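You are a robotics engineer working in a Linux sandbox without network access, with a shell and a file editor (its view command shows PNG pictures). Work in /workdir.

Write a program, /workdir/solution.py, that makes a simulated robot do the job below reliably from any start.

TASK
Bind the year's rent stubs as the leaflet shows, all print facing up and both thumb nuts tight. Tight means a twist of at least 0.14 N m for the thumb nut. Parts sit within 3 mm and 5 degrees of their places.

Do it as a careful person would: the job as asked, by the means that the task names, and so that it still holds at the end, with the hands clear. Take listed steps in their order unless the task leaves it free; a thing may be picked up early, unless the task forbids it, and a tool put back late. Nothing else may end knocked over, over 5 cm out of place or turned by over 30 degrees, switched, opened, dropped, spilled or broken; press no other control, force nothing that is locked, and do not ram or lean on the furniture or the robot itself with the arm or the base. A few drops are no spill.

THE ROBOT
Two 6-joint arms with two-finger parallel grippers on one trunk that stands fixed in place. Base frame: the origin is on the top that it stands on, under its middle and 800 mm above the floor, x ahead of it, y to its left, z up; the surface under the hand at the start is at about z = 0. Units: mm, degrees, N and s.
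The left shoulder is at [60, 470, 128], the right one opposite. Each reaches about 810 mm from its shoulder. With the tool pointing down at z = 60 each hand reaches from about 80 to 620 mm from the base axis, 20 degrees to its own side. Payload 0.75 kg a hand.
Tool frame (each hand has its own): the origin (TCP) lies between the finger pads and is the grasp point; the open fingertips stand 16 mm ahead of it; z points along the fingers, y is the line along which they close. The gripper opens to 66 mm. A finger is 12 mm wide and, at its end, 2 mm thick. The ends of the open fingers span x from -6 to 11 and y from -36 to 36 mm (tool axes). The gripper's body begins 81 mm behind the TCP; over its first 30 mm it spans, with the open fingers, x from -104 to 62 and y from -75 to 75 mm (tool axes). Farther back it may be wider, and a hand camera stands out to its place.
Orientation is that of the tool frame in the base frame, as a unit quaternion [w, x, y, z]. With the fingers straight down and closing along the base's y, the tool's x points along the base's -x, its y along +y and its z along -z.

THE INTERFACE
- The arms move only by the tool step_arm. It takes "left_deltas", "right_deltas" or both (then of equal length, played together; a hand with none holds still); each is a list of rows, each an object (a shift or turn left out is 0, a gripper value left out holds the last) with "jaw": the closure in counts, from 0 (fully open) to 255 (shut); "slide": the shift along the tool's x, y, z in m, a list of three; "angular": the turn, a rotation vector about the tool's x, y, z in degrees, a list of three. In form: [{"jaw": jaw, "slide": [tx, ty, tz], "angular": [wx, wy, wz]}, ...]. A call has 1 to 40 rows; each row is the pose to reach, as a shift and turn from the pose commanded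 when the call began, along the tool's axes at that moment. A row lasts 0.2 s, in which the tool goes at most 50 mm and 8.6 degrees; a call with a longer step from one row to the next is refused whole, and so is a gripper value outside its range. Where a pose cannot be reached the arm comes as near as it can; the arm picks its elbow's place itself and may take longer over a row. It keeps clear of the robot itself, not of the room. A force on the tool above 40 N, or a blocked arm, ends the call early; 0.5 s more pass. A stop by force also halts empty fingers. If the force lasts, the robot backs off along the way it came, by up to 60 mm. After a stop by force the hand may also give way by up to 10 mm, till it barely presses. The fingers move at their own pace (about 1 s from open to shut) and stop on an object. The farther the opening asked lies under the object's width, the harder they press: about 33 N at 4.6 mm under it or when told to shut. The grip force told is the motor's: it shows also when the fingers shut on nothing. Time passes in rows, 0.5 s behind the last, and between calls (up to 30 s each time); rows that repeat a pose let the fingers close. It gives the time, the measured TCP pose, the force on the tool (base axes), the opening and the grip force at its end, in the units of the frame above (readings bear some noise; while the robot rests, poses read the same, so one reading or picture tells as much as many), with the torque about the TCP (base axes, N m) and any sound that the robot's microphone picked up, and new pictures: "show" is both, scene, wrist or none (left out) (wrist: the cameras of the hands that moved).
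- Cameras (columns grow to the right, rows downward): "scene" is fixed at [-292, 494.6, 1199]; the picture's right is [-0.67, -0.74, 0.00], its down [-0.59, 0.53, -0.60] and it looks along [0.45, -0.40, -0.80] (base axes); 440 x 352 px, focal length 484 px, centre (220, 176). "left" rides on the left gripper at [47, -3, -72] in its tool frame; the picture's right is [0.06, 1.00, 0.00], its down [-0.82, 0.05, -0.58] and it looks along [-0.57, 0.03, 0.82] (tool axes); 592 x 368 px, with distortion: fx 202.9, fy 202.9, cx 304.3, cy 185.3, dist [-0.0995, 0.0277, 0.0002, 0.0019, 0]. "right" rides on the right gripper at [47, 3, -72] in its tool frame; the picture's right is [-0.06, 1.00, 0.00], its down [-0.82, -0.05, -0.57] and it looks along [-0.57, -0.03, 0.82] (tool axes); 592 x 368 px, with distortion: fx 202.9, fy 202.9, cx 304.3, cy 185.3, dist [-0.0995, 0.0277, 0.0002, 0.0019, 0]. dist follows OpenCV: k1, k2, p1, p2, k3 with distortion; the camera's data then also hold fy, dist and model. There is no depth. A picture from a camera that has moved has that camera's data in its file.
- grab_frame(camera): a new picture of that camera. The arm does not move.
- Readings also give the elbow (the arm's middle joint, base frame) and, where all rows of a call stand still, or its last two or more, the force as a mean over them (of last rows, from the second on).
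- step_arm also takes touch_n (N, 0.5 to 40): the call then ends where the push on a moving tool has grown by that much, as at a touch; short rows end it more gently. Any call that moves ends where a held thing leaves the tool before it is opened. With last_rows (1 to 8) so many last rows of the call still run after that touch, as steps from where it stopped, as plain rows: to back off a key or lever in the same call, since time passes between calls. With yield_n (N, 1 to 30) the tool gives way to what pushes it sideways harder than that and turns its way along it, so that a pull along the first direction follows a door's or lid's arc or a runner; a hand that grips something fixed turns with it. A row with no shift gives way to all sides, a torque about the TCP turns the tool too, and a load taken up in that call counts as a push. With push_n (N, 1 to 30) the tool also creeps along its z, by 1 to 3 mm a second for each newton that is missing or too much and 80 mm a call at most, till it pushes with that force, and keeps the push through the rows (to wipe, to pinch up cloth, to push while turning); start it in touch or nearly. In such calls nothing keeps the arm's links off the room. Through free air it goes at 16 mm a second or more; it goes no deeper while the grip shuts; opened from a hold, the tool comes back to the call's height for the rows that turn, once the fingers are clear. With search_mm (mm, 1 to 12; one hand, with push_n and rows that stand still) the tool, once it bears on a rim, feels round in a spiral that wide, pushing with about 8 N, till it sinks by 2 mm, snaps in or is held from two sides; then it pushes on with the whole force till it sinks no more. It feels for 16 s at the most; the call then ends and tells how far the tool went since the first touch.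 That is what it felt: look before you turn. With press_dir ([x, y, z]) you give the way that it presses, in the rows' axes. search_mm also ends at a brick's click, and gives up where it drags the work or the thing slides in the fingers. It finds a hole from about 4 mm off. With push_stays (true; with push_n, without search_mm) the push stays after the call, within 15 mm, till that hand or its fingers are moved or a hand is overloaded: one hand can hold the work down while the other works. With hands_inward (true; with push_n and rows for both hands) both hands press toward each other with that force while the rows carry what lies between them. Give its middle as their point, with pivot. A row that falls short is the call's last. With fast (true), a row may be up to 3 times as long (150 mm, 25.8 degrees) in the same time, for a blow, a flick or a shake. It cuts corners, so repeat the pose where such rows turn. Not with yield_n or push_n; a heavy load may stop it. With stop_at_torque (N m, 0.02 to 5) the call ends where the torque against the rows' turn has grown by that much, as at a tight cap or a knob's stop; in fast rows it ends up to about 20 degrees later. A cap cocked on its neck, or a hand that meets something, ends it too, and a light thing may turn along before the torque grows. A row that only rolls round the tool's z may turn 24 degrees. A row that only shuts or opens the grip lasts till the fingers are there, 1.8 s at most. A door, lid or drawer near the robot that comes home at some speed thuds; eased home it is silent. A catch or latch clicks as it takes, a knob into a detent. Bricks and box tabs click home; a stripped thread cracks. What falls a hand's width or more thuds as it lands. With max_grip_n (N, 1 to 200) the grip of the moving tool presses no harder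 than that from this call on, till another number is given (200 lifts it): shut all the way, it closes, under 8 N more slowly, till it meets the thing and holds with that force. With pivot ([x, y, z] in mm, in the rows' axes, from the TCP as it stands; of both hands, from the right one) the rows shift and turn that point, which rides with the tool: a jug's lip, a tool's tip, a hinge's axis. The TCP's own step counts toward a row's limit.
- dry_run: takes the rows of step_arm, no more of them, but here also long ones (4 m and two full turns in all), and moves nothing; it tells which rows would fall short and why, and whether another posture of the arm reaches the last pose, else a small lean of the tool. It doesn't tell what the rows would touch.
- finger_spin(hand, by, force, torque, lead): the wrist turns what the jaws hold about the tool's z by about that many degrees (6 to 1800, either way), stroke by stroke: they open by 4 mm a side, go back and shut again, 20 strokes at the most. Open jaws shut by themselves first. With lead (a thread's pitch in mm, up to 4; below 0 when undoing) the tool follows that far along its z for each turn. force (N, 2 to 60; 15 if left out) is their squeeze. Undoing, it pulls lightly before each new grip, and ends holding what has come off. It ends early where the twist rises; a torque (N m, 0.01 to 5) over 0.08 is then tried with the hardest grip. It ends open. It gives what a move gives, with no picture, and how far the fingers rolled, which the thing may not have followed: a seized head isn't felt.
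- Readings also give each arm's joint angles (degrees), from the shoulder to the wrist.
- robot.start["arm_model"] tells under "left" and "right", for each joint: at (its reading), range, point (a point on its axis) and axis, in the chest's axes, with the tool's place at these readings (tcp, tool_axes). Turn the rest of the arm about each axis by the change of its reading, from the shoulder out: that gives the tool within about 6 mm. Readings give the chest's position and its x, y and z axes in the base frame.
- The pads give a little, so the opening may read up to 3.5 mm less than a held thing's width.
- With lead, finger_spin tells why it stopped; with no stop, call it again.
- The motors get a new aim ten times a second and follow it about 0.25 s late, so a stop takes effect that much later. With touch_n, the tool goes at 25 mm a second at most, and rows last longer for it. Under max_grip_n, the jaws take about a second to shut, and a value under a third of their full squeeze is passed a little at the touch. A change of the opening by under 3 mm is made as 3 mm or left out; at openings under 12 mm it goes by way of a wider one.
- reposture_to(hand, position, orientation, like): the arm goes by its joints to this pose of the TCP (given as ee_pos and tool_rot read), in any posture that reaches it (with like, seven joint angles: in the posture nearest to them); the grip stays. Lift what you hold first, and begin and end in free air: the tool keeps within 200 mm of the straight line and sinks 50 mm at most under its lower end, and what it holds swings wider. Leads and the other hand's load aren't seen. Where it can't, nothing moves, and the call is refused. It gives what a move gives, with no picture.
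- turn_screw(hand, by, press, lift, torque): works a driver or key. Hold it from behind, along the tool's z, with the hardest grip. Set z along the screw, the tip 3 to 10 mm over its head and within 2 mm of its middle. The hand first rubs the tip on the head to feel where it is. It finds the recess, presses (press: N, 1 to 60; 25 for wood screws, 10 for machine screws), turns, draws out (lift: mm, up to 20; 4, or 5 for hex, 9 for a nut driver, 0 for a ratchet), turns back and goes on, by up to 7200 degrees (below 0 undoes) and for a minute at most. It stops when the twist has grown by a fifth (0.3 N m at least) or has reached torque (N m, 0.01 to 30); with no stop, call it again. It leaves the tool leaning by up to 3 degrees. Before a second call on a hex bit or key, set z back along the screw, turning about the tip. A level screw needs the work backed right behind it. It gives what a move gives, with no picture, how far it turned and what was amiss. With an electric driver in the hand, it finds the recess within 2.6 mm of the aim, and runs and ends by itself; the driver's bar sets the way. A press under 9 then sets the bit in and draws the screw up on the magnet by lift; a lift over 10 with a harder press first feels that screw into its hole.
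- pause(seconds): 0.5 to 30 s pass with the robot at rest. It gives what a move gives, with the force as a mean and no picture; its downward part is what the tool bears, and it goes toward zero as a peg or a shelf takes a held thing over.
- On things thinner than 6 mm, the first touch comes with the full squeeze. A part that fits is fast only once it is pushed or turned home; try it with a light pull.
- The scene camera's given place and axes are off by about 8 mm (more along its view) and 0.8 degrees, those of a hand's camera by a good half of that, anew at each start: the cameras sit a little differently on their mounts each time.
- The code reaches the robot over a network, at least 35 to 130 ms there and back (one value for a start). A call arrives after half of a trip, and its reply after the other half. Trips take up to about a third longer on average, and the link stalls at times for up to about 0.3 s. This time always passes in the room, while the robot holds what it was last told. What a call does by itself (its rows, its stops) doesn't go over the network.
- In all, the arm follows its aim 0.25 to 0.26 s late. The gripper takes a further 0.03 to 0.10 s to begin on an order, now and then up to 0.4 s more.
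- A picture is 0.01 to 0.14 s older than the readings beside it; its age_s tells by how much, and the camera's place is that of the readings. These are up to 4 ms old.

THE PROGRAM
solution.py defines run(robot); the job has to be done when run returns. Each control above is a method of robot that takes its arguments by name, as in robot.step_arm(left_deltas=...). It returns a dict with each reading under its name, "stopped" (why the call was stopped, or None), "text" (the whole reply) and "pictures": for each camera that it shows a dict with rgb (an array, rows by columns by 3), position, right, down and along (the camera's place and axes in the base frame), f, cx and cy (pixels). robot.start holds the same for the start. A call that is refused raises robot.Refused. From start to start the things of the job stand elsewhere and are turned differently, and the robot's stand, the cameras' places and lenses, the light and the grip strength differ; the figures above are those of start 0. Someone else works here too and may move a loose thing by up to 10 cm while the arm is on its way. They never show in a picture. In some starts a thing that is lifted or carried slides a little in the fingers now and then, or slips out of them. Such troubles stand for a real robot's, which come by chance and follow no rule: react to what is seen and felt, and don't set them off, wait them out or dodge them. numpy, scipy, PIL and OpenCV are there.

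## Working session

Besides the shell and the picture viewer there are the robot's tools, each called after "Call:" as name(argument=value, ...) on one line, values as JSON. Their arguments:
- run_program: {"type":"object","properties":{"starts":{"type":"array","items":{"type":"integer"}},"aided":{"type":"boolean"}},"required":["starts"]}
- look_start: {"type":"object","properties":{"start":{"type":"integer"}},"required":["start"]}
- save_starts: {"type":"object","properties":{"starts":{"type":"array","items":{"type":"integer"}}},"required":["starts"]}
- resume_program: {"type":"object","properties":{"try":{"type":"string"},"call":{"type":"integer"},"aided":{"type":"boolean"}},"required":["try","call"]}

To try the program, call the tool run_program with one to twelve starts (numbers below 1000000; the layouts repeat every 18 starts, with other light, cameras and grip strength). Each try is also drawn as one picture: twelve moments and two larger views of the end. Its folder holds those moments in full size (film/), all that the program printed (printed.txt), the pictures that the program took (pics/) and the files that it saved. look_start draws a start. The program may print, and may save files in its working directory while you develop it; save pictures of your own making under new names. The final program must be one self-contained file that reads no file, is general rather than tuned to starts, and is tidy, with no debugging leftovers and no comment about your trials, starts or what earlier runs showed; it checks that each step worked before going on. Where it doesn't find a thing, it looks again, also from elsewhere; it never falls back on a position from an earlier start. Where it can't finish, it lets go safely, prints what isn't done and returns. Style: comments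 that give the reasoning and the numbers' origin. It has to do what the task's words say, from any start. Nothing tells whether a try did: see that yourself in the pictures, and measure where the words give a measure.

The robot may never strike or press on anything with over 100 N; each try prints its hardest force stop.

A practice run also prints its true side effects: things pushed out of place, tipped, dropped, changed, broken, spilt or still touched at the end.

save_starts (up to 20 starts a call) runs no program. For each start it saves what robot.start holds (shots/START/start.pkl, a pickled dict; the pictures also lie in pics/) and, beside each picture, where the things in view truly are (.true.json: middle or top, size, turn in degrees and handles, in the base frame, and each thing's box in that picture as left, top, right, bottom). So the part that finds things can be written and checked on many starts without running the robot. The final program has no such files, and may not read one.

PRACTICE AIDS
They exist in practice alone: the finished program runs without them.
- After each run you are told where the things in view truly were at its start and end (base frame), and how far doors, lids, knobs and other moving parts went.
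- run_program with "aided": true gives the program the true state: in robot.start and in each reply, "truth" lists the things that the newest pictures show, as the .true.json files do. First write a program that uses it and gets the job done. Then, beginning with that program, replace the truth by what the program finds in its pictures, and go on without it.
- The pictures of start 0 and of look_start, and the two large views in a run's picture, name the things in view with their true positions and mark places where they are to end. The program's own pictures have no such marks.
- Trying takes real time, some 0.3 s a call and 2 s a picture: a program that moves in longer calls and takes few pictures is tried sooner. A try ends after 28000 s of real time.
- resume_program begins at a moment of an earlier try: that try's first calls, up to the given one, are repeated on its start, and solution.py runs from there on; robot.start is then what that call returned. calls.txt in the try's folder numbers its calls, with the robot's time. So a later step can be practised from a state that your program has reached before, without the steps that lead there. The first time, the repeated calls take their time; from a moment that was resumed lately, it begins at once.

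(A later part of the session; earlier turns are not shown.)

```bash
cd /workdir && sed -n 1,400p src/e_job.py
```

```text
# ------------------------------------------------------------------ the job

BINDER_X = 205.0        # where both arms reach the posts with ease
TIP_HEIGHT = 11.5       # fingertips in a grasp: midway between a board and the cards on its rails
STROKE = 330.0          # of the wrist on a nut, within its range of 350
TIGHT = 0.18            # N m: the 0.14 asked for, and three times what the mean of two readings errs by
STIFFNESS = 0.0016      # N m by which a nut's twist grows, at most, for each degree on the stack

# Points on the bulky parts of a hand, in the tool frame: the rail that the fingers run on, the
# camera, and the wrist with the housing opposite the camera.
HAND = np.array([(x, y, z) for x, rear in ((-27, -111), (21, -99))
                 for y in np.linspace(-75, 75, 7) for z in np.linspace(-79, rear, 4)]
                + [(62, y, -81) for y in (-20, 0, 20)]
                + [(x, y, z) for x in (-104, -70, -30, 30) for y in (-30, 0, 30) for z in range(-96, -200, -12)])


def end_of(grip):
    """Over which end of a held part the camera is: 1 for its x, -1 for the other."""
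    return np.sign(grip[0, 0])


class Job:
    def __init__(self, robot):
        self.arms = []
        self.arms += [Arm(robot, name, self.arms) for name in ("left", "right")]
        self.back = Thing("binder back", MAROON, (150, 68, 6), 6.0, 0)
        self.parts = leaflet_order()
        self.bar, *self.nuts = self.parts[-3:]
        self.bound_bar = replace(self.bar, mirrors=(WOOD,))     # on the cover no true wood is beside it
        self.stack = [self.back]
        self.riser = []         # its solids
        self.vacated = []       # (size, pose) of the parts that have been taken
        self.misses = []        # the grasps that have failed since one held
        self.corrections = {}   # to the binder's pose as each lookout shows it
        self.boards = {}        # the middle of the board on each side
        self.nut_fell = False   # from then on, no nut is trusted to stand upright

    @property
    def height(self):
        """Of the stack, without the nuts."""
        return sum(part.size[2] for part in self.stack if not part.round)

    @property
    def face(self):
        """The binder as it looks from above: the uppermost sheet, and the bar on it if that is there."""
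        sheet = [part for part in self.stack if part.seat == (0, 0)][-1]
        bar = [np.add(self.bar.outline, (0, 0, POST_Y, POST_Y))] * (self.bar in self.stack)
        return replace(sheet, size=(*sheet.size[:2], min(self.height, 34)), side=0, top=self.height,
                       labels=(*sheet.labels, *bar),
                       pose=nudged(self.back.pose, (0, 0, self.height - self.back.top)))

    def seat(self, part):
        """The pose of a part on the stack, or where it goes next; of a nut, before it is screwed down."""
        below = self.stack[:self.stack.index(part)] if part in self.stack else self.stack
        under = POST_LENGTH - NUT_SLIDE if part.round else sum(other.size[2] for other in below) - self.back.top
        return self.back.pose @ pose((*part.seat, under + part.size[2]))

    def bulk(self, above):
        """The stack with its tabs as a solid, 3 mm wider all round and up to so far above its top."""
        return box(self.back.pose, (-63, -29, -20), (72, 29, self.height - self.back.top + above))

    def look(self, arm):
        view = arm.look()
        if arm.held:
            view.solids.append(arm.held.solid(view.tool @ arm.grip, 1.5))
        return view

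    def park(self, arm):
        arm.travel(level(220, 300 * arm.side, 180, -90 * arm.side) @ DOWN)

    # ---- finding out where everything is

    def sight(self, view, things):
        """Sightings of the things' corners; a thing seen for the first time gets its pose."""
        sightings = []
        for thing in things:
            if thing.pose is None and thing.side != -view.arm.side:
                guess, match = view.search(thing, (300, 260 * thing.side, thing.top), 190, thing.yaws)
            elif thing.pose is not None and view.sees(carry(thing.pose, thing.corners())).sum() >= 3:
                guess, match = view.search(thing, thing.pose[:3, 3], 60, yaw_of(thing.pose) + np.arange(-16, 17, 4))
            else:
                continue
            if match < (0.7 if thing.pose is None else 0.55):
                continue
            frame, share = view.fit(thing, guess, (5, 5, 8, 3, 3, 4))
            points = thing.corners()[view.sees(carry(frame, thing.corners()))]
            if share > 0.6 and len(points) >= 3:
                sightings.append((view, thing, points, view.pixels(carry(frame, points))))
                if thing.pose is None:
                    thing.pose = guess
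        return sightings

    def survey(self):
        """Looks at the parts from many sides, which shows where they lie and how the arms err."""
        marks = [self.back] + self.parts[:-3]
        views, ahead = [], []
        for arm in self.arms:
            arm.travel(level(260, 260 * arm.side, 260, 0) @ DOWN, opening=OPENING)
        for arm in self.arms:
            s = arm.side

            def visit(x, y, z, yaw, tilt=(0, 0, 0)):
                arm.move(nudged(level(x, y, z, yaw) @ DOWN, turn=tilt))
                views.append(arm.look())
                self.sight(views[-1], [thing for thing in marks if thing.pose is None])
            visit(210, 190 * s, 250, 0)
            visit(335, 200 * s, 250, 0)
            visit(330, 110 * s, 290, 0, (0, -42, 0))
            ahead.append(views[-1])
            x, y = np.mean([t.pose[:2, 3] for t in marks if t.side == s and t.pose is not None], axis=0)
            visit(x - 10, y + 50 * s, 170, 0, (25 * s, 0, 0))
            visit(x - 10, y - 50 * s, 170, 0, (-25 * s, 0, 0))
            visit(x - 30, y - 50 * s, 170, 80 * s)
            visit(x - 60, y, 90, 0)
            visit(x - 30, y + 50 * s, 150, -90 * s)
            visit(x - 50, y - 20 * s, 130, -90 * s, (40 * s, 0, 0))
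            visit(220, 20 * s, 170, -90 * s)
            self.park(arm)
        for _ in range(2):
            calibrate(self.arms, [one for view in views for one in self.sight(view, marks)])
        self.find_riser(ahead)
        for side in (1, -1):    # the four coloured parts lie on the far two thirds of their board
            x, y = np.mean([t.pose[:2, 3] for t in self.parts[:8] if t.side == side and t.pose is not None], axis=0)
            self.boards[side] = level(x - 30, y, BOARD_TOP, 0)

    def find_riser(self, views):
        """The riser's top overhangs the desk just where a hand's rail is in a grasp."""
        foot = LeafletFoot("leaflet", GREY, (428, 8, 0), 135.0, 0)
        for view in views:
            view.place()
        whole, match = max((view.search(foot, (500, 30, foot.top), 120, np.arange(-112, -65, 1.5)) for view in views),
                           key=lambda found: found[1])
        if match < 0.4:
            raise Stuck("the riser with the leaflet wasn't found")
        for view in views:      # each arm sees the end that it has to keep clear of
            side = view.arm.side
            end, match = view.search(replace(foot, size=(40, 8, 0), side=side), carry(whole, (-194 * side, 0, 0)), 40,
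                                     [yaw_of(whole)])
            at = end @ pose((194 * side, 0, 0)) if match > 0.4 else whole
            # The riser is 500 wide and its planks 12 thick; it begins 40 before the leaflet. 5 mm are added.
            self.riser += [box(at @ pose((-128 * side, 0, 0)), (-128, -45, -15), (128, 190, 5)),
                           box(at @ pose((-244 * side, 0, 0)), (-11, -45, -135), (11, 190, 0))]

    def clear(self, tool, lift=60):
        """Whether a hand stays off the riser at this pose, and on its way straight up from it."""
        return not any(meet(carry(tool, HAND) + (0, 0, z), self.riser) for z in np.linspace(0, lift, 7))

    def off_binder(self, tool, opening):
        """Whether a hand stays off the binder."""
        fingers = [(x * (9 + 0.3 * up), side * (opening / 2 + out * (3 + 0.37 * up)), FINGERTIP - up)
                   for up in range(0, 80, 6) for x in (-1, 0, 1) for side in (-1, 1) for out in (0, 1)]
        # Fingertips may come down on the stack beside something that lies there, so its top is left out.
        posts = [box(self.back.pose, tip - (8, 8, POST_LENGTH), tip + (8, 8, 5)) for tip in TIPS]
        return not meet(carry(tool, np.r_[fingers, HAND]), posts + [self.bulk(-6)])

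    def free(self, arm, tool, opening):
        return self.clear(tool) and self.off_binder(tool, opening) and arm.room(tool) > 3

    def find(self, arm, thing):
        """Seeks a thing from high above: where it was last seen, then, if in doubt, from other places."""
        spots = [(x, y * arm.side) for x, y in ((210, 200), (320, 200), (250, 40), (260, 340), (140, 160))]
        if thing.pose is not None:
            aside = (30, 190 * arm.side) if arm.held else (-20, 0)      # what is held hides what is below
            spots.insert(0, (thing.pose[:2, 3] + aside).clip((140, -400), (330, 400)))
        least = 0.4 if thing.labels else 0.55
        best, thing.pose = least, None
        for x, y in spots:
            above = level(x, y, 220, 0) @ DOWN
            if best > least + 0.15 * abs(thing.side) or arm.room(above) < 0:
                continue
            arm.travel(above, opening=None if arm.held else OPENING)
            view, found = self.look(arm), []
            if thing.side:      # a part may have fallen on the binder, or look like one that is bound already
                view.solids += [part.solid(self.seat(part), 2) for part in self.stack if part.hues == thing.hues]
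                found.append(view.search(thing, self.face.pose[:3, 3] + (0, 0, thing.size[2]), 70, thing.yaws))
                found = [one for one in found if view.likeness(thing, one[0]) > 0.8]
                view.solids.append(self.bulk(2))
            found.append(view.search(thing, (x + 20, y, thing.top), 200, thing.yaws))
            if view.likeness(thing, found[-1][0]) < 0.5:
                found.pop()
            for guess, match in found:
                if match > best:
                    best, thing.pose = match, guess
        if thing.pose is None and not thing.side:       # a part is left to the other arm to seek
            raise Stuck("the binder wasn't found")

    def spot(self, view, thing):
        """Measures a loose thing anew, if it shows near where it was."""
        x, y, z = thing.pose[:3, 3]
        if thing.round:
            yaws, reach, ways = thing.yaws, 16, [(z, 10, 0.3)]
        else:   # it lies as it was laid out or, after a fall, askew on the desk, on a board or on other parts
            yaws, reach = thing.yaws[abs(wrapped(2 * (thing.yaws - yaw_of(thing.pose)))) < 30], 40
            ways = [(thing.top, 3, 0.3), (z, 10, 10)] + [(thing.size[2] + under, 10, 10) for under in (0, 10, 20, 32)]
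        fits = []
        for top, rise, tilt in ways:
            guess, match = view.search(thing, (x, y, top), reach, yaws)
            if match > 0.4:
                fits.append(view.fit(thing, guess, (3, 3, rise, tilt, tilt, 3), WIDE if tilt > 1 else NEAR))
                if fits[-1][1] > 0.9:
                    break
        frame, share = max(fits, key=lambda fit: fit[1], default=(None, 0))
        if share <= 0.5:
            return False
        if thing.round:     # its size tells its height within 2 mm: enough to know the board from the desk
            frame[2, 3] = next((top for top in (thing.top, thing.size[2]) if abs(frame[2, 3] - top) < 3.5), frame[2, 3])
        thing.pose = view.right_way_round(thing, frame) if thing.tab else frame
        return True

    # ---- the binder back

    def working_place(self):
        """Midway between the boards, lying as the parts do."""
        edges, yaws = [], []
        for side in (1, -1):
            parts = [part for part in self.parts if part.side == side and part.pose is not None]
            yaws.append(np.median([yaw_of(part.pose) % 180 - 180 for part in parts]))
            along = level(0, 0, 0, yaws[-1])[:3, 0]
            end = side * max((side * carry(part.pose, part.corners()) @ along).max() for part in parts)
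            edges.append((end - BINDER_X * along[0]) / along[1])
        return level(BINDER_X, np.clip(np.mean(edges), -45, 45), self.back.top, np.mean(yaws))

    def inspect_back(self, arm):
        """Measures the bare back and tells from its posts which way round it lies."""
        back = self.back
        for _ in range(3):
            x, y = back.pose[:2, 3]
            arm.travel(level(min(x - 15, 300), y, 170, 0) @ DOWN, opening=OPENING)
            view = self.look(arm)
            if self.spot(view, back):
                back.pose = max((level(*back.pose[:2, 3], back.top, yaw_of(back.pose) + turn) for turn in (0, 180)),
                                key=lambda frame: sum(view.tip(tip, 3)[1] for tip in carry(frame, TIPS)))
                return
            self.find(arm, back)
        raise Stuck("the binder back couldn't be measured")

    def bring_back(self):
        """Carries the back by a post to where both arms can work on it."""
        back, place = self.back, self.working_place()
        if back.pose is None:
            self.find(self.arms[0], back)
        arm = self.arms[int(back.pose[1, 3] < 0)]
        for _ in range(6):
            self.inspect_back(arm)
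            way = gap(back.pose, place)
            if norm(way[:2]) < 20 and abs(way[5]) < 12:
                return self.park(arm)
            plans = []
            for turn in (way[5], way[5] / 2):
                route = [level(*(back.pose[:2, 3] + share * way[:2]), 0, yaw_of(back.pose) + share * turn)
                         for share in np.linspace(0, 1, 6)]
                for x in (-POST_X, POST_X):
                    for yaw in range(0, 360, 30):
                        tools = [frame @ level(x, POST_Y, 38, yaw) @ DOWN for frame in route]
                        if all(self.clear(tool) for tool in tools):
                            plans.append((min(arm.room(tool) for tool in tools), tools, route[-1]))
                # Poses 36 degrees apart at most: 20 to spare at each means the roll never meets its end.
                plans = [plan for plan in plans if plan[0] > 20]
                if plans:
                    break
            else:
                raise Stuck("the binder back is out of reach")
            _, tools, end = max(plans, key=lambda plan: plan[0])
            arm.travel(tools[0], opening=40)
            arm.settle(tools[0], 2, 2)
            arm.shut(40)
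            if 2 < arm.width < 7:
                arm.move(*[nudged(tool, (0, 0, 14)) for tool in tools], tools[-1], pace=22)
                back.pose = nudged(end, (0, 0, back.top))
            arm.open(40)
        raise Stuck("the binder back couldn't be brought within reach of both hands")

    # ---- taking a thing

    def grasps(self, arm, thing, lean=0, along=0, turn=0):
        """The free tool poses with the fingertips on either side of a thing, the best first.

        The best puts the camera at the end that will point to the arm's own side on the binder.
        """
        depth = TIP_HEIGHT - thing.top + 3 * abs(np.sin(np.radians(lean)))
        grasps = [thing.pose @ level(along, 0, depth, turn + yaw + 90 - 90 * arm.side) @ DOWN
                  @ pose(turn=(0, lean, 0)) @ pose((0, 0, -FINGERTIP)) for yaw in (0, 180)]
        return [grasp for grasp in grasps if self.clear(grasp, 6 if lean else 60) and arm.room(grasp) > 3]

    def pinch(self, arm, thing, grasp):
        """Lowers the open fingers round the thing and shuts them; the opening tells if they have it."""
        self.misses.append(grasp)
        up, depth = thing.pose[:3, 2], thing.top - TIP_HEIGHT
        above = nudged(grasp, (depth + 5) * up)
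        arm.open(thing.size[1] + 10)
        arrived = arm.move(nudged(above, max(0, gap(above, arm.tool)[:3] @ up) * up), above, pace=15)
        if not arrived or gap(above, arm.tool)[2] > 4 or arm.push > 10:
            return False                               # a finger stands on something
        arm.settle(above, 2, 1.5, tries=2)
        # Beside a fallen thing the ground may be higher than under it, so the fingers feel their way.
        for share in (1,) if thing.lies_level else (0.4, 0.6, 0.8, 1):
            goal = nudged(above, -share * (depth + 5) * up)
            arrived = arm.move(goal, pace=6)
            if not arrived or arm.push > 7 and gap(goal, arm.tool)[2] > 1:
                break
        short = gap(grasp, arm.tool)[2]
        if not arrived or short > depth + 1.5:
            return False
        if short > 3:                                  # fingertips on the ground have to slide on it
            arm.move(nudged(grasp, (0, 0, short - 2)))
        arm.shut(12 if thing.size[2] < 3 else 20, thing.size[1] - 7)    # cards get no more than they need
        if arm.has(thing):
            self.misses.clear()
        else:
            arm.open(thing.size[1] + 10)
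        return arm.has(thing)

    def shift(self, arm, thing, grasp, way):
        """Lays a thing a little way off without turning it."""
        if self.pinch(arm, thing, grasp):
            lifted = nudged(grasp, (0, 0, 6 if thing.lies_level else 14))
            arm.move(lifted, nudged(lifted, way), nudged(grasp, way), pace=12)
            arm.open(thing.size[1] + 14)
            thing.pose, grasp = nudged(thing.pose, way), nudged(grasp, way)
        return grasp

    def draw_out(self, arm, thing):
        """Fetches a thing from beside the riser and lays it where its like has lain.

        The hand leans so far that its rail passes under the riser's top.
        """
        def leaning():
            for lean in (50, 45, 55, 40, 60, 35):
                for grasp in self.grasps(arm, thing, lean):
                    if arm.side * grasp[1, 2] > 0:
                        return grasp
            raise Stuck(f"the {thing.name} is out of reach")
        grasp = leaning()
        others = [part.pose[:3, 3] for part in self.parts if part not in self.stack and part.pose is not None]
        ways = [frame[:3, 3] - thing.pose[:3, 3] for size, frame in self.vacated
                if size == thing.size and min(norm(frame[:3, 3] - other) for other in others) > 65]
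        # Failing that, 12 mm nearer: a card still lies well on its 40 mm rails.
        way = min((way for way in ways if way[0] < -50), key=norm, default=np.array([-12, 0, 0])) * (1, 1, 0)
        over = np.array([0, 0, thing.top - TIP_HEIGHT + 5])
        front = nudged(grasp, over + (-80, way[1], 0))
        arm.travel(nudged(front, (0, 0, 12)), opening=OPENING)
        arm.settle(front, 3, 1.5)
        arm.move(nudged(grasp, over), pace=15)
        if self.spot(self.look(arm), thing):
            grasp = self.shift(arm, thing, leaning(), way)
        else:
            thing.pose = None
        arm.move(nudged(grasp, over), front, pace=15)

    def push_along(self, arm, thing, view):
        """Pushes a thing lengthwise with shut fingers, so that one end stands out beyond its neighbour."""
        def hindrance(place):
            x, y = place
            return (3 * view.clutter(thing.pose, x, y, 14, 10)
                    + view.clutter(thing.pose, -1.2 * x, 0, 40, thing.size[1] + 26))
        self.misses.clear()
        behind, aside = thing.size[0] / 2 + 13, thing.size[1] / 4
        for x, y in sorted(((x, y) for y in (0, -aside, aside) for x in (-behind, behind)), key=hindrance):
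            for grasp in self.grasps(arm, thing, along=x):
                start, way = nudged(grasp, y * thing.pose[:3, 1]), -42 * np.sign(x) * thing.pose[:3, 0] * (1, 1, 0)
                if all(self.off_binder(tool, 0) and self.clear(tool) for tool in (start, nudged(start, way))):
                    arm.travel(nudged(start, (0, 0, 20)), opening=0)
                    arm.settle(nudged(start, (0, 0, 18)), 1.5, 3)
                    arm.move(start, nudged(start, way), nudged(start, 0.9 * way + (0, 0, 25)), pace=8)
                    thing.pose = nudged(thing.pose, 0.8 * way)
                    return

    def hover(self, thing, grasp):
        """Where to measure a thing from: 45 mm up it shows whole. A nut's size tells its height only from right above."""
        near, far = (grasp @ pose((-38 if thing.round else 8, 0, -up)) for up in (45, 90))
        return near if self.off_binder(nudged(near, (0, 0, -10)), OPENING) else far

    def way_for(self, thing, view, grasp, lean, along):
        """Which way to shift a thing if that grasp is too far out, or leans, and so won't do for carrying it."""
        if abs(along) < (20 if thing.lies_level else 40):       # a hand leans away from what is in its way
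            return -30 * unit(grasp[:3, 2] * (1, 1, 0)) * bool(lean)
        room = [view.clutter(thing.pose, 0, side * (thing.size[1] / 2 + 12), 100, 14) for side in (-1, 1)]
        if min(room) < 0.1 < max(room) and thing.lies_level:        # off its one neighbour
            return 11 * np.sign(room[0] - room[1]) * thing.pose[:3, 1] * (1, 1, 0)
        return along * thing.pose[:3, 0] * (1, 1, 0)        # its middle to where the fingers have found room

    def choose(self, arm, thing, view, shifts):
        """The grasp that promises most, with its way_for: central, upright, new, and over bare wood."""
        places = ([(0, turn) for turn in (0, -30, 30, -60, 60, 90)] if thing.round
                  else [(along, 0) for along in (0, -12, 12, -24, 24, -38, 38, -50, 50) if abs(along) < thing.size[0] / 2])
        # What shows beside a thing that lies askew or high may be under it, and then does no harm.
        dread = 2 if thing.lies_level else 0.8
        best, width = (np.inf, None, None), thing.size[1]
        for (along, turn), lean in product(places, (0, -10, 10, -20, 20, -35, 35)):
            cost = (1 + shifts / 2) * norm((along, 2 * lean, turn / 3)) / 120
            for grasp in self.grasps(arm, thing, lean, along, turn) if cost < best[0] else ():
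                frame = thing.pose @ level(0, 0, 0, turn)
                middle = carry(inv(frame) @ grasp, (0, 0, FINGERTIP - 10))[0]       # of the fingers' last 20 mm
                crowd = max(view.clutter(frame, middle, side * (width / 2 + 9.5), 34 + 2 * abs(middle - along), 9)
                            for side in (-1, 1))
                choice = (cost + min(4 * crowd, dread), grasp, self.way_for(thing, view, grasp, lean, along))
                free = all(self.off_binder(tool, width + 10) and self.clear(tool, 10)
                           for tool in (grasp, nudged(grasp, choice[2])))
                stale = any(norm(gap(tool, miss)) < 9 for tool in (grasp, grasp @ HALF_TURN) for miss in self.misses)
```

```bash
cd /workdir && sed -n 400,780p src/e_job.py
```

```text
                stale = any(norm(gap(tool, miss)) < 9 for tool in (grasp, grasp @ HALF_TURN) for miss in self.misses)
                if choice[0] < best[0] and free and not stale:
                    best = choice
                    tr('CHOICE', along, turn, lean, round(crowd, 2), round(choice[0], 2), choice[2])
        return best[1:]

    def examine(self, arm, nut):
        """Views of a nut: at a slant from the side away from the binder, and from right above."""
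        pairs = [[level(*nut.pose[:3, 3], yaw) @ DOWN @ pose((x, 0, -up)) for x in (up - 5, -38)]
                 for up in (50, 95) for yaw in range(0, 360, 30)]
        for pair in sorted(pairs, key=lambda pair: 3 * pair[0][2, 3] - norm(gap(pair[0], self.back.pose)[:2])):
            if all(self.free(arm, nudged(tool, (0, 0, -10)), OPENING) for tool in pair):
                for tool in pair:
                    arm.travel(tool, opening=OPENING)
                    yield arm.look()
                return
        raise Stuck(f"the {nut.name} is out of reach")

    def right_up(self, arm, nut):
        """True if a nut stands on its collar. If not, it is laid on the emptied board, turned toward upright.

        By leaning one way to take it and the other way to lay it down, the hand turns it by 80 degrees
        at a time. From 38 degrees off upright it falls onto its collar.
        """
        views, expected = list(self.examine(arm, nut)), nut.pose[:3, 3] - (0, 0, 5)
        tilt, frame, match = nut_rest(views, expected)
        nut.pose = level(*frame[:3, 3] + (0, 0, 5), -90) if match > 0.35 else None
        if nut.pose is None or norm(frame[:3, 3] - expected) > 14:
            return False
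        if tilt == 0:
            return True
        # Unless it lies upside down, only a grasp square to its axis holds, and there is room for a deeper one.
        length, depth = (nut.size[0], 4) if tilt == 180 else (10, 7)
        head, board = replace(nut, size=(length, *nut.size[1:]), top=TIP_HEIGHT + depth, pose=frame), self.boards[arm.side]
        leaning = [grasp for lean in (40, -40) for grasp in self.grasps(arm, head, lean, 3)
                   if grasp[:3, 2] @ frame[:3, 0] > 0 and self.free(arm, grasp, 32)]
        if leaning and norm(gap(frame, board)[:2]) < 30 and len(self.misses) < 2:
            grasp = max(leaning, key=arm.room)
        else:
            grasp, _ = self.choose(arm, head, views[1], 0)
        if grasp is None or len(self.misses) > 3:
            self.push_along(arm, head, views[1])
            nut.pose = None
            return False
        arm.travel(nudged(grasp, (0, 0, 25)), opening=32)
        if self.pinch(arm, head, grasp):
            if head.round:      # it may be turned any way, so let that be the way the fingers point
                x, y = grasp[:2, 2] + 0.01 * grasp[:2, 0]
                frame = level(*frame[:3, 3], np.degrees(np.arctan2(y, x)))
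            hold = inv(frame) @ grasp
            turn = min(tilt, 40 + np.degrees(np.arcsin(hold[0, 2])))
            ends = [board @ level(0, 0, 12.5, yaw) @ pose(turn=(0, turn, 0)) @ hold for yaw in (90, -90, 60, -120)]
            end = next((end for end in ends if self.free(arm, end, 32)), grasp)
            arm.travel(nudged(end, (0, 0, 12)))
            arm.settle(nudged(end, (0, 0, 10)), 3, 1.5)
            arm.move(end, pace=5)
            nut.pose = level(*carry(end @ inv(hold), (0, 0, 0)), -90) if arm.has(nut) else None
            arm.open(32)
        return False

    def take(self, arm, thing):
        """Picks a thing up from wherever it lies now. False if it has got out of that arm's sight or reach."""
        shifts = 0
        for _ in range(20):
            if thing.pose is None:
                self.find(arm, thing)
            if thing.pose is None or arm.room(level(*thing.pose[:3, 3] + (0, -40 * arm.side, 60), 0) @ DOWN) < 0:
                return False
            aimed = self.grasps(arm, thing)
            if not aimed:
                self.draw_out(arm, thing)
                continue
            if thing.round and self.nut_fell and not self.right_up(arm, thing):
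                continue
            arm.travel(self.hover(thing, aimed[0]), opening=OPENING)
            view = arm.look()
            if not self.spot(view, thing):
                self.find(arm, thing)
                continue
            if not any(norm(gap(aimed[0], grasp)) < 12 for grasp in self.grasps(arm, thing)):
                continue        # it is measured best from right above
            grasp, way = self.choose(arm, thing, view, shifts)
            if grasp is None or len(self.misses) > 3:
                self.push_along(arm, thing, view)
            elif way.any():
                self.shift(arm, thing, grasp, way)
                shifts += 1
            elif not thing.symmetric and (arm.name, end_of(inv(grasp) @ thing.pose)) not in self.corrections:
                self.sight_in(arm, arm.side)        # it can only be taken the other way round
            elif self.pinch(arm, thing, grasp):
                self.lift(arm, thing, grasp)
                return True
        raise Stuck(f"the {thing.name} couldn't be picked up")

    def lift(self, arm, thing, grasp):
        if thing.symmetric:     # however it is gripped, it counts as held the usual way round
            thing.pose = thing.pose @ level(0, 0, 0, yaw_of(inv(thing.pose) @ grasp @ DOWN) + 90 * arm.side - 90)
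        self.vacated.append((thing.size, thing.pose))
        arm.held, arm.grip = thing, inv(arm.tool) @ thing.pose
        arm.grip[1, 3] = 0      # the fingers centre it
        arm.move(nudged(grasp, (0, 0, 30)), pace=15)
        self.regard(arm)

    def regard(self, arm):
        """Measures how the thing sits in the fingers, where it may have slid, and gives the view."""
        view, spread = arm.look(), (3, 3, 0.05, 1, 1, 1) if arm.held.round else (3, 1, 2, 2, 4, 2)
        # A wide search would rather take the edge of a like colour behind, so a narrow one vies with it.
        frame, share = max((view.fit(arm.held, view.tool @ arm.grip, spread, reaches) for reaches in ((3, 2), WIDE)),
                           key=lambda fit: fit[1])
        if share > 0.4:
            arm.grip = inv(view.tool) @ frame
        view.solids.append(arm.held.solid(view.tool @ arm.grip, 1.5))
        return view

    def put_back(self, arm):
        """Lays what the fingers hold where it was taken from."""
        grasp = arm.held.pose @ inv(arm.grip)
        arm.travel(nudged(grasp, (0, 0, 25)))
        arm.move(nudged(grasp, (0, 0, 2)), pace=8)
        arm.open()

    # ---- putting it over the posts

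    def find_binder(self, arm):
        face, before = self.face, yaw_of(self.back.pose)
        self.find(arm, face)
        self.back.pose = level(*face.pose[:2, 3], self.back.top, before + wrapped(2 * (yaw_of(face.pose) - before)) / 2)

    def by_cover(self, view):
        """The closed binder's pose, or None. The tips don't stand out against the clamp bar."""
        face, (x0, x1, y0, y1) = self.face, self.face.labels[0]
        guess, match = view.search(face, face.pose[:3, 3], 36, yaw_of(face.pose) + np.arange(-30, 31, 3))
        view.solids += [nut.solid(guess @ pose((*nut.seat, 16)), 5) for nut in self.nuts if nut in self.stack]
        # The label can't be mistaken. Cover and bar both have play on the posts, so the bar gets an equal say.
        label, to_label = Thing("label", GREY, (x1 - x0, y1 - y0, 0), 0, 0), (0, (y0 + y1) / 2, -self.bar.size[2])
        frame, share = view.fit(label, guess @ pose(to_label), (6, 4, 0.05, 0.1, 0.1, 3), (22, 10, 5, 2))
        frame, _ = view.fit(self.bound_bar, frame @ pose(np.subtract((0, POST_Y, 0), to_label)),
                            (0.5, 0.2, 0.05, 0.1, 0.1, 0.3), (5, 2))
        if match > 0.15 and share > 0.6:
            return frame @ pose((0, -POST_Y, self.back.top - self.height))

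    def binder_in(self, view, reach):
        return self.by_cover(view) if self.bar in self.stack else view.posts(self.back.pose, reach)

    def overhead(self, end):
        """The tool above the binder, with its camera over the post at that end."""
        return self.back.pose @ level(0, POST_Y, POST_LENGTH + 40, 90 + 90 * end) @ DOWN

    def over_tips(self, arm, height):
        """The tool when the held part's holes are so far above the posts' tips."""
        return self.back.pose @ pose((*arm.held.seat, POST_LENGTH + arm.held.size[2] + height)) @ inv(arm.grip)

    def lookout(self, arm, end):
        """The tool swung aside about the post under its camera: then no part that it holds hides a tip."""
        swung = self.back.pose @ level(end * POST_X, POST_Y, POST_LENGTH + 38, end * 58)
        return swung @ level(-52 * end, -54, 0, 90 + 90 * end) @ DOWN

    def sight_in(self, arm, end):
        """Learns how far the lookout misplaces the posts, by seeing them from where the hand threads."""
        for _ in range(3):
            arm.travel(self.back.pose @ level(0, 0, POST_LENGTH + 26, 90 + 90 * end) @ DOWN, opening=OPENING)
            view = self.look(arm)
            if self.stack == [self.back]:
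                frame, share = view.fit(self.back, self.back.pose, (4, 4, 3, 0.1, 0.1, 3))
                if share > 0.7:
                    arm.faults[FOOT[2]] += self.back.top - frame[2, 3]
                    view.place()
            true = view.posts(self.back.pose, 7)
            if true is not None:
                self.back.pose = true
                arm.move(self.lookout(arm, end))
                seeming = self.look(arm).posts(true, 5)
                if seeming is not None:
                    self.corrections[arm.name, end] = inv(seeming) @ true
                    return
            self.find_binder(arm)
        raise Stuck("the posts weren't found")

    def engage(self, arm):
        """Lowers the holes onto the tips in two short steps, since a miss pushes the part out of the grip."""
        arm.move(self.over_tips(arm, 14), self.over_tips(arm, 5), pace=20)
        arm.settle(self.over_tips(arm, 4), 0.9, 2)
        for depth in (4, 8):
            arm.move(self.over_tips(arm, -depth), pace=2)
            view = self.regard(arm)
            sunk = POST_LENGTH - carry(inv(self.back.pose) @ view.tool @ arm.grip, arm.held.holes)[:, 2].max()
            tr('SUNK', arm.held.name, round(sunk, 1))
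            if sunk > 4:
                return True
            if sunk < 0.7:
                break
        arm.move(self.over_tips(arm, 8), pace=4)
        return False

    def thread(self, arm, part, aims):
        """Puts the held part over the posts and onto the stack. False if the holes won't find the tips."""
        end = end_of(arm.grip)
        key = (arm.name, part.name if part.round else end)
        for x, y in islice(aims, 3 if part.round else 10):      # misses soon tilt a nut in the fingers
            arm.travel(self.overhead(end) if part.round else self.lookout(arm, end))
            frame = self.binder_in(self.regard(arm), 9)
            if frame is None:
                self.find_binder(arm)
                continue
            correction = self.corrections.get(key, np.eye(4)) @ pose((1.2 * x, 1.2 * y, 0))
            self.back.pose = frame @ correction
            if self.engage(arm):
                self.corrections[key] = correction
                if not part.round:
                    # Fingertips that stand out below a part must not touch the stack, or they drag it as they open.
                    below = max(0, FINGERTIP + 2 - arm.grip[2, 3] - part.size[2])
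                    arm.move(self.over_tips(arm, min(self.height - self.back.top - POST_LENGTH + below + 1.5, -6)), pace=6)
                arm.open(part.size[1] + 8)
                arm.move(arm.rise(TRAVEL_HEIGHT), pace=20)
                return True
        return False

    def confirm(self, arm, part):
        """Counts a part to the stack if it shows there, print up; from the other end too, in case it glares."""
        self.stack.append(part)
        for end in (-arm.side, arm.side):
            arm.travel(self.overhead(end), opening=OPENING)
            view, look = arm.look(), self.bound_bar if part is self.bar else part
            for again in (False, True):     # the binder may have shifted as the part went down
                if again and (frame := self.binder_in(view, 16)) is not None:
                    self.back.pose = frame
                    view.place()
                seat = self.seat(part)
                if any(view.sits(look, seat @ pose((x, y, 0))) for x, y in product((0, -2, 2, -4, 4), repeat=2)):
                    part.pose = seat
                    return True
        self.stack.pop()
        return False

    def add(self, part):
        arm, other = self.arms[::part.side]
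        # Hole and chamfer allow 1.7 mm; after two misses the tries go round the aim, about that far from it.
        aims = cycle(((0, 0), (0, 0), (1, 0), (-1, 0), (0, 1), (0, -1), (1, 1), (-1, -1), (1, -1), (-1, 1)))
        for _ in range(10):
            try:
                if not self.take(arm, part):
                    self.park(arm)
                    arm, other = other, arm
                    continue
                if self.thread(arm, part, aims):
                    part.pose = self.face.pose
                else:
                    self.put_back(arm)
            except Dropped:
                part.pose = arm.tool @ arm.grip
                arm.open(part.size[1] + 8)
            # What slips out right over the posts may well end up on them.
            if norm(gap(part.pose, self.back.pose)[:2]) < 50 and self.confirm(arm, part):
                return self.park(arm)
            self.nut_fell |= part.round
            self.find(arm, part)
        raise Stuck(f"the {part.name} couldn't be brought over the posts")

    # ---- the nuts

    def locate(self, arm):
        """Measures the closed binder anew with that arm's camera."""
        for _ in range(3):
            arm.travel(self.overhead(-arm.side), opening=OPENING)
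            frame = self.by_cover(arm.look())
            if frame is not None:
                self.back.pose = frame
                return
            self.find_binder(arm)
        raise Stuck("the closed binder wasn't found")

    def approach(self, arm, nut):
        self.locate(arm)
        nut.pose = self.back.pose @ pose((*nut.seat, nut.pose[2, 3] - self.back.top))
        arm.move(nudged(arm.tool, (*gap(arm.tool, nut.pose)[:2], 0)), opening=40)

    def grip_nut(self, arm, nut):
        """Winds the wrist back above a nut and shuts the fingers hard on its upper two thirds."""
        above = nudged(arm.tool, (0, 0, nut.pose[2, 3] + FINGERTIP + 5 - arm.tool[2, 3]))
        arm.roll(arm.joints_for(above, arm.q), -STROKE / 2)
        frame, share = arm.look().fit(nut, nut.pose, (3, 3, 0.05, 0.1, 0.1, 0.1), WIDE)
        if share > 0.4:
            nut.pose = frame
        arm.settle(level(*nut.pose[:3, 3] + (0, 0, 7), yaw_of(arm.tool @ DOWN)) @ DOWN, 1.2, 1.5, tries=3)
        arm.held, arm.grip = nut, inv(arm.tool) @ nut.pose
        arm.shut(200)

    def stroke(self, arm, nut, twists):
        """Turns a nut as far as the wrist goes, and adds to twists what it took. True once it is tight.

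        The strain eases within a second of each step, so a reading tells a little less than it was.
        """
        self.grip_nut(arm, nut)
        centre, wrist, tight = arm.q, -STROKE / 2, False
        while wrist < STROKE / 2 - 20 and not tight:
            wrist = min(wrist + np.clip((TIGHT - max(twists[-3:])) / STIFFNESS, 20, STROKE / 3), STROKE / 2)
            arm.roll(centre, wrist)
            if len(arm.idle) < 12:      # for five strokes the nut runs free: only the wrist's friction shows
                arm.idle.append(arm.twist)
            twists.append(arm.twist - min(np.mean(arm.idle), 0.15))
            tight = sum(sorted(twists[1:])[-2:]) > 2 * TIGHT
        top = nut.pose[2, 3] - PITCH * (wrist + STROKE / 2) / 360
        nut.pose = level(*arm.tool[:2, 3], max(top, self.height + nut.size[2] - 0.5), 0)
        arm.open(40)
        return tight

    def hold_down(self, arm):
        """Presses shut fingers on the back's ledge, leaning out over its corner, away from the other hand."""
        end = -arm.side
        for _ in range(3):
            self.locate(arm)
            touch = self.back.pose @ pose((68 * end, 22, 2.5), (-25, 25 * end, 0)) @ level(0, 0, FINGERTIP, 90) @ DOWN
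            near, away = touch @ pose((0, 0, -6)), touch @ pose((0, 0, -120))
            arm.travel(away, opening=0)
            arm.move(near, pace=20)
            arm.settle(near, 1.5, 2)
            arm.move(touch, nudged(touch, (0, 0, -6)), pace=3)     # the arm springs by about 2 N a mm
            if arm.push > 6 and abs(gap(touch, arm.tool)[2]) < 4:
                return near, away
            arm.move(near, away, pace=20)
        raise Stuck("the binder couldn't be held down")

    def tighten(self, nut, expected):
        """Screws a nut tight while the other hand keeps the binder from turning along.

        expected is the twist that it may have already.
        """
        arm, helper = self.arms if nut.seat[0] < 0 else self.arms[::-1]
        twists, tight = [expected], False
        for _ in range(4):
            way_out = self.hold_down(helper)
            try:
                self.approach(arm, nut)
                tight = any(self.stroke(arm, nut, twists) for _ in range(10))       # the thread asks for seven
            except Dropped:
                arm.open(40)
            finally:
                self.park(arm)
                helper.move(*way_out, pace=20)
                self.park(helper)
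            if tight:
                return
        raise Stuck(f"the {nut.name} doesn't come tight")

    def work(self):
        self.survey()
        self.bring_back()
        for arm in self.arms:
            self.sight_in(arm, -arm.side)
            self.park(arm)
        for part in self.parts:
            self.add(part)
        for nut in self.nuts:
            self.tighten(nut, 0)
        self.tighten(self.nuts[0], TIGHT)       # the second nut squeezes the stack, which eases the first

    def give_up(self):
        """Lays down what is held and takes the hands clear."""
        for arm in self.arms:
            with suppress(Dropped):
                if arm.held:
                    self.put_back(arm)
            arm.open(max(arm.width, 40))
            self.park(arm)


def run(robot):
    job = Job(robot)
    try:
        job.work()
        print("The stubs are bound and both thumb nuts are tight.")
    except (Stuck, robot.Refused) as reason:
        left = [part.name for part in job.parts if part not in job.stack]
        print(f"Stopped: {reason}. Not done: {', '.join(left + ['tightening the thumb nuts'])}.")
        job.give_up()
```

```bash
cd /workdir && cat dev/dbg.py && cat dev/ed.py && cat dev/rp.py && cat dev/sum.py && cat dev/t.sh && ls; ls runs 2>/dev/null | tail -20
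```

```text
# ======================= development only =======================
import pickle, time, traceback, sys, os, glob
np.set_printoptions(precision=2, suppress=True, linewidth=200)
cv2.setNumThreads(1)
LOG = []; VIEWS = []; STATES = {}; NOW = [0.0]; JOB = []
TR = open('trace.txt', 'w')
def tr(*a): print('%4d %6.1f' % (len(LOG) - 1, NOW[0]), *a, file=TR, flush=True)
def p6(T): return np.r_[T[:3, 3], turn_of(T)]
def _pack(rep):
    rep = dict(rep)
    rep['pictures'] = {k: dict(v, rgb=None) for k, v in (rep.get('pictures') or {}).items()}
    return rep
class Spy:
    def __init__(s, robot):
        NOW[0] = robot.start['time_s']; s.r = robot; s.start = robot.start; s.Refused = robot.Refused; LOG.append(('start', {}, _pack(robot.start)))
    def __getattr__(s, name):
        def f(**kw):
            rep = getattr(s.r, name)(**kw); LOG.append((name, kw, _pack(rep))); NOW[0] = rep.get('time_s', NOW[0])
            if name != 'grab_frame':
                extra = [l for l in rep['text'].split('\n') if l.strip() and not l.startswith(('left_', 'right_', 'chest', 'time')) and 'allow a turn' not in l and 'stops so far' not in l]
                if extra or rep['stopped']: tr('TEXT', name, ' | '.join(extra))
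            return rep
        return f
def _wrap(cls, name, after, before=None):
    old = getattr(cls, name)
    def new(self, *a, **k):
        if before: before(self, *a, **k)
        out = old(self, *a, **k); after(out, self, *a, **k); return out
    setattr(cls, name, new)
def _view(out, v, arm, shot):
    v.rec = dict(n=len(VIEWS), call=len(LOG) - 1, arm=arm.name, q=v.q, width=v.width, faults=arm.faults.copy(), ops=[], by=sys._getframe(3).f_code.co_name + '<' + sys._getframe(4).f_code.co_name,
                 held=arm.held and arm.held.name, grip=None if arm.grip is None else arm.grip.copy(), stack=len(JOB[0].stack), back=JOB[0].back.pose,
                 shot=dict(shot, rgb=None))
    os.makedirs('v', exist_ok=True); cv2.imwrite('v/%03d.png' % len(VIEWS), v.rgb[..., ::-1]); VIEWS.append(v.rec)
_wrap(View, '__init__', _view)
def _op(kind):
    def f(out, v, *a, **k):
        args = [x.name if isinstance(x, Thing) else x for x in a]
        v.rec['ops'].append((kind, args, k, out, v.solids[2:]))
        if sys._getframe(2).f_code.co_name in ('sight', 'spot') or kind == 'fit' and len(v.rec['ops']) == 2 and v.rec['ops'][0][0] == 'fit' and norm(gap(v.rec['ops'][0][3][0], out[0])) < .5: return
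        if kind == 'search': tr('v%d search' % v.rec['n'], args[0], p6(out[0])[[0, 1, 5]], 'match %.2f' % out[1])
        elif kind == 'fit': tr('v%d fit' % v.rec['n'], args[0], 'z %.1f' % out[0][2, 3], 'd', p6(inv(a[1]) @ out[0]), 'share %.2f' % out[1])
        else: tr('v%d' % v.rec['n'], kind, None if out is None else p6(inv(a[0]) @ out)[[0, 1, 5]], np.round([v.tip(t, a[1])[1] for t in carry(a[0], TIPS)], 2))
    return f
_wrap(Job, 'spot', lambda out, job, v, t: tr('SPOT', 'v%d' % v.rec['n'], t.name, out, t.pose[:3, 3], 'yaw %.0f' % yaw_of(t.pose), 'tilt', np.degrees(t.pose[2, :2]).round(), 'share %.2f' % max([o[3][1] for o in v.rec['ops'] if o[0] == 'fit'], default=0)))
for _n in ('search', 'fit', 'posts', 'bores'):
    if hasattr(View, _n): _wrap(View, _n, _op(_n))
def _move(out, arm, *t, **k):
    tr('   move', arm.name[0], t[-1][:3, 3].round(0), 'err', gap(t[-1], arm.tool), 'F', LOG[-1][2].get(arm.name + '_force'), 'w', arm.width, '' if out else 'STOPPED')
    LOG[-1][2]['dbg'] = dict(arm=arm.name, want=arm.joints_for(t[-1], arm.q), q=arm.q, aim=arm.aim, lead=arm.lead.copy())
_wrap(Arm, 'move', _move)
_wrap(Arm, 'shut', lambda out, arm, *f: tr('   shut', arm.width, LOG[-1][2][arm.name + '_finger_force']))
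_wrap(Arm, 'roll', lambda out, arm, q, a: tr('   roll %.0f -> %.1f twist %.2f push %.1f w %.1f' % (a, arm.q[5], arm.twist, arm.push, arm.width), arm.tool[:3, 3], '' if out else 'STOPPED'))
_wrap(Job, 'stroke', lambda out, job, arm, nut, tw: tr('STROKE', out, np.array(tw[-6:]), 'fric %.3f' % np.mean(arm.idle)))
_wrap(Job, 'confirm', lambda out, job, arm, part: tr('INPLACE', part.name, int(out)))
_nut_rest = nut_rest
def nut_rest(views, around):
    out = _nut_rest(views, around)
    for v in views: v.rec['nut'] = around
    tr('REST v%d' % views[0].rec['n'], out[0], p6(out[1])[[0, 1, 2, 5]], 'from', around, '%.2f' % out[2])
    t = [e[2]['truth'] for e in LOG if e[2].get('truth')]
    if t: tr('TRUTH', [(x['centre'], x.get('tilt')) for x in t[-1] if 'nut' in x['name']])
    return out
def _stage(name):
    def before(job, *a, **k):
        tr('==', name, [getattr(x, 'name', x) for x in a if not isinstance(x, (np.ndarray, View))])
        if name in ('add', 'bring_back', 'run_down', 'tighten'):
            robots = [arm.robot for arm in job.arms]
            STATES[NOW[0]] = (name, len(LOG) - 1, pickle.dumps(([{k: v for k, v in arm.__dict__.items() if k not in ('robot', 'held', 'pair')} for arm in job.arms],
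                [t.pose for t in [job.back] + job.parts], len(job.stack), {k: v for k, v in job.__dict__.items() if k not in ('arms', 'back', 'parts', 'stack', 'bar', 'nuts', 'bound_bar') and not callable(v)})))
    _wrap(Job, name, lambda *a, **k: None, before)
for _n in ('survey', 'bring_back', 'add', 'take', 'draw_out', 'thread', 'find', 'tighten', 'hold_down', 'push_along', 'shift', 'put_back', 'give_up', 'sight_in', 'right_up'):
    if hasattr(Job, _n): _stage(_n)
_wrap(Job, '__init__', lambda out, job, r: None, lambda job, r: JOB.append(job))
_print = print
def print(*a, **k):
    _print(*a, **k)
    if 'file' not in k: tr('PRINT', *a)
def _restore(job, robot):
    """on resume: finds the earlier run by its robot time and loads the job's state"""
    t = robot.start['time_s']
    for key, (name, call, blob, start) in RESUME.items():
        if abs(key[0] - t) < 3 and np.allclose(key[1], robot.start['left_ee_pos'] + robot.start['right_ee_pos'], atol=3): break
    else: raise SystemError('no state for %s' % t)
    arms, poses, n, rest = pickle.loads(blob)
    for arm, d in zip(job.arms, arms): arm.balance = np.ones(3); arm.__dict__.update(d); arm.read(robot.start)
    for th, p in zip([job.back] + job.parts, poses): th.pose = p
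    job.stack = ([job.back] + job.parts)[:n]; job.__dict__.update(rest)
    job.survey = lambda: None
    if name != 'bring_back': job.bring_back = lambda: None
    if job.corrections: job.sight_in = lambda *a: None
    if name == 'fasten':
        for a in job.arms: a.aim_known = False; a.lead = LEAD.copy()
    add = job.add; job.add = lambda part: part in job.stack or add(part)
_run = run
def run(robot):
    spy = Spy(robot)
    if robot.start['time_s'] > 1:
        spy.start = min(RESUME.items(), key=lambda kv: abs(kv[0][0] - robot.start['time_s']))[1][3]; LOG[0] = ('start', {}, spy.start)
        _wrap(Job, '__init__', lambda out, job, r: _restore(job, robot))
    try:
        _run(spy)
    finally:
        pickle.dump((LOG, VIEWS, STATES), open('log.pkl', 'wb')); print('cpu %.0f' % time.process_time())
def sub(path, old, new):
    s=open('/workdir/'+path).read()
    assert s.count(old)==1,(s.count(old),old[:60])
    open('/workdir/'+path,'w').write(s.replace(old,new))
def between(path, a, b, new):
    """replaces from a up to (not including) b; b None = end"""
    s=open('/workdir/'+path).read()
    assert s.count(a)==1,(s.count(a),a)
    i=s.index(a); j=len(s) if b is None else s.index(b,i+1)
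    open('/workdir/'+path,'w').write(s[:i]+new+s[j:])
A,B,C,D,E='src/a_head.py','src/b_things.py','src/c_arm.py','src/d_vision.py','src/e_job.py'
import sys,pickle,time; sys.path.insert(0,'/workdir/dev')
import numpy as np, cv2
import sol
from sol import *
np.set_printoptions(precision=2, suppress=True, linewidth=200)
def p6(T): return np.r_[T[:3, 3], turn_of(T)]
class Run:
    """R=Run('012_start0'); R.view(n) rebuilds a View (v.rec has ops: (kind,args,kw,out,solids)); R.thing(name)"""
    def __init__(s,run):
        s.name=run; s.dir=f'/workdir/runs/{run}'; s.L,s.V,s.S=pickle.load(open(s.dir+'/log.pkl','rb')); s.start=s.L[0][2]
        s.job=Job(s)
    def thing(s,name):
        if name=='leaflet': return LeafletFoot("leaflet", GREY, (420, 8, 0), 135.0, 0)
        if 'nut' in name: return s.job.nuts[0]
        return [t for t in [s.job.back]+s.job.parts if t.name==name][0]
    def view(s,n,solids=False):
        r=s.V[n]; arm=[a for a in s.job.arms if a.name==r['arm']][0]
        arm.q,arm.width=r['q'],r['width']; arm.balance=np.ones(3); arm.faults=r['faults'] if r['faults'].any() else [x for x in s.V if x['arm']==r['arm']][-1]['faults']
        v=View(arm,dict(r['shot'],rgb=cv2.imread(s.dir+'/v/%03d.png'%n)[...,::-1])); v.rec=r
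        if solids and r['ops']: v.solids+=r['ops'][-1][4]
        return v
def px(u,sc): return tuple(((np.array(u)+.5)*sc-.5).round().astype(int).tolist())
def overlay(view,items=None,sc=2,reach=2):
    im=cv2.resize(view.rgb,None,fx=sc,fy=sc,interpolation=cv2.INTER_CUBIC)
    for thing,frame in items:
        if thing is None:
            for u in view.pixels(carry(frame,TIPS)): cv2.drawMarker(im,px(u,sc),(0,255,0),cv2.MARKER_CROSS,5)
            continue
        pts,found,_=view.trace(thing,frame,reach)
        for u,f in zip(view.pixels(carry(frame,pts)),found):
            cv2.circle(im,px(u,sc),int(sc>1),(0,255,255),-1)
            if np.isfinite(f[0]): cv2.circle(im,px(f,sc),int(sc>1),(255,0,0),-1)
    return im
def shown(R,n,sc=1):
    v=R.view(n); it=[]
    for kind,a,k,out,_ in v.rec['ops']:
        if kind=='posts': it.append((None,a[0] if out is None else out[0] if isinstance(out,tuple) else out))
        elif kind!='search' or len(v.rec['ops'])==1: it.append((R.thing(a[0]),out[0]))
    im=overlay(v,it,sc); cv2.putText(im,f"{R.name} v{n} {v.rec['by']}",(3,im.shape[0]-5),0,.4,(0,255,0)); return im
def grid(ims,cols,out='/tmp/m.png'):
    H=max(i.shape[0] for i in ims); W=max(i.shape[1] for i in ims)
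    m=np.zeros((H*((len(ims)+cols-1)//cols),W*cols,3),np.uint8)
    for k,i in enumerate(ims): m[k//cols*H:k//cols*H+i.shape[0],k%cols*W:k%cols*W+i.shape[1]]=i
    cv2.imwrite(out,m[...,::-1])
PAL=np.array([(150,120,80),(255,255,255),(255,130,180),(110,0,30),(255,255,0),(255,130,0),(0,200,0),(0,80,255)],np.uint8)
if __name__=='__main__':   # rp.py run cols scale n n n
    R=Run(sys.argv[1]); grid([shown(R,int(n),float(sys.argv[3])) for n in sys.argv[4:]],int(sys.argv[2]))
def tipcrops(v,G,reach,sc=6,h=22):
    ims=[]
    for t in carry(G,TIPS):
        p,c=v.tip(t,reach); u=v.pixels(t); o=np.round(u).astype(int)-h
        im=cv2.getRectSubPix(v.rgb,(2*h+1,2*h+1),tuple((o+h).astype(float))); im=cv2.resize(im,None,fx=sc,fy=sc,interpolation=cv2.INTER_CUBIC)
        cv2.drawMarker(im,px(u-o,sc),(0,255,255),cv2.MARKER_CROSS,5)
        a=np.radians(np.arange(0,360,15)); pts=np.concatenate([p+np.c_[r*np.cos(a),r*np.sin(a),0*a-d] for r,d in ((1.5,0),(2.5,1),(2.5,14))])
        cv2.polylines(im,[cv2.convexHull(np.array([px(q-o,sc) for q in v.pixels(pts)]))],True,(0,255,0),1)
        cv2.putText(im,'v%d %.2f'%(v.rec['n'],c),(2,12),0,.45,(255,255,0)); ims.append(im)
    return ims
def both(run,n,box=(0,368,120,470)):
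    v=Run(run).view(n); a,b,c,d=box
    return [v.rgb[a:b,c:d],PAL[classify(v.rgb.astype(np.float32),v.light)][a:b,c:d]]
def at(run,c,over=False,box=(0,300,150,450),sc=1):
    R=Run(run); n=[n for n,x in enumerate(R.V) if x['call']>=c][0]; a,b,d,e=np.array(box)*sc
    im=(shown(R,n,sc) if over else cv2.resize(R.view(n).rgb,None,fx=sc,fy=sc))[a:b,d:e].copy(); cv2.putText(im,f'{run[4:]} v{n} c{R.V[n]["call"]}',(3,b-a-5),0,.45,(0,255,0)); return im
import sys,re,glob
for f in sorted(glob.glob('/workdir/runs/%s*/trace.txt'%sys.argv[1])):
    out=[]
    for l in open(f):
        n=l.split()[0]
        if '== add' in l: w=re.findall(r"'(.*)'",l)[0].split(); out.append('\n ' * 0+' |'+w[0][:2]+w[-1][:2]+'@'+n)
        elif 'SUNK' in l:
            s=float(l.split()[-1]); out.append('x' if s<.7 else '.' if s<=4 else '+')
        elif 'left the tool' in l: out.append(' DROP@'+n)
        elif 'TEXT' in l and 'thud' not in l: out.append(' T@'+n)
        elif 'INPLACE' in l and float(l.split()[-1])<.88: out.append(' ip'+l.split()[-1])
        elif 'STROKE' in l: out.append('S' if 'True' in l else 's')
        elif '==' in l and not re.search('== (take|thread|survey|hold_down)',l): out.append(' '+l.split()[3][:5]+('@'+n if 'tigh' in l else ''))
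        elif 'PRINT' in l and 'cpu' not in l: out.append(' >>'+l[18:60].strip())
    print(f.split('/')[3],re.sub(r'(.{4,}?)\1{2,}',lambda m:'(%s)*%d'%(m.group(1),len(m.group(0))//len(m.group(1))),''.join(out)))
#!/bin/bash
# t.sh RUN from to [grep -v pattern]: trace lines, compact
awk -v a=$2 -v b=$3 '$1>=a && $1<=b {$2=""; print}' /workdir/runs/$1/trace.txt | grep -Ev "${4:-ZZZ}" | sed -E 's/([0-9]\.[0-9])[0-9]+([] ])/\1\2/g; s/\. / /g; s/\[ /[/g; s/ \]/]/g; s/\.\]/]/g' | cut -c1-150
__pycache__
dev
mk.sh
pics
runs
shots
solution.py
src
start0
033_start12
033_start15
034_start12
034_start15
035_start12
035_start15
035_start17
035_start4
036_start1
036_start12
036_start15
036_start17
037_start18
037_start22
037_start26
037_start28
037_start30
037_start33
037_start34
037_start35
```

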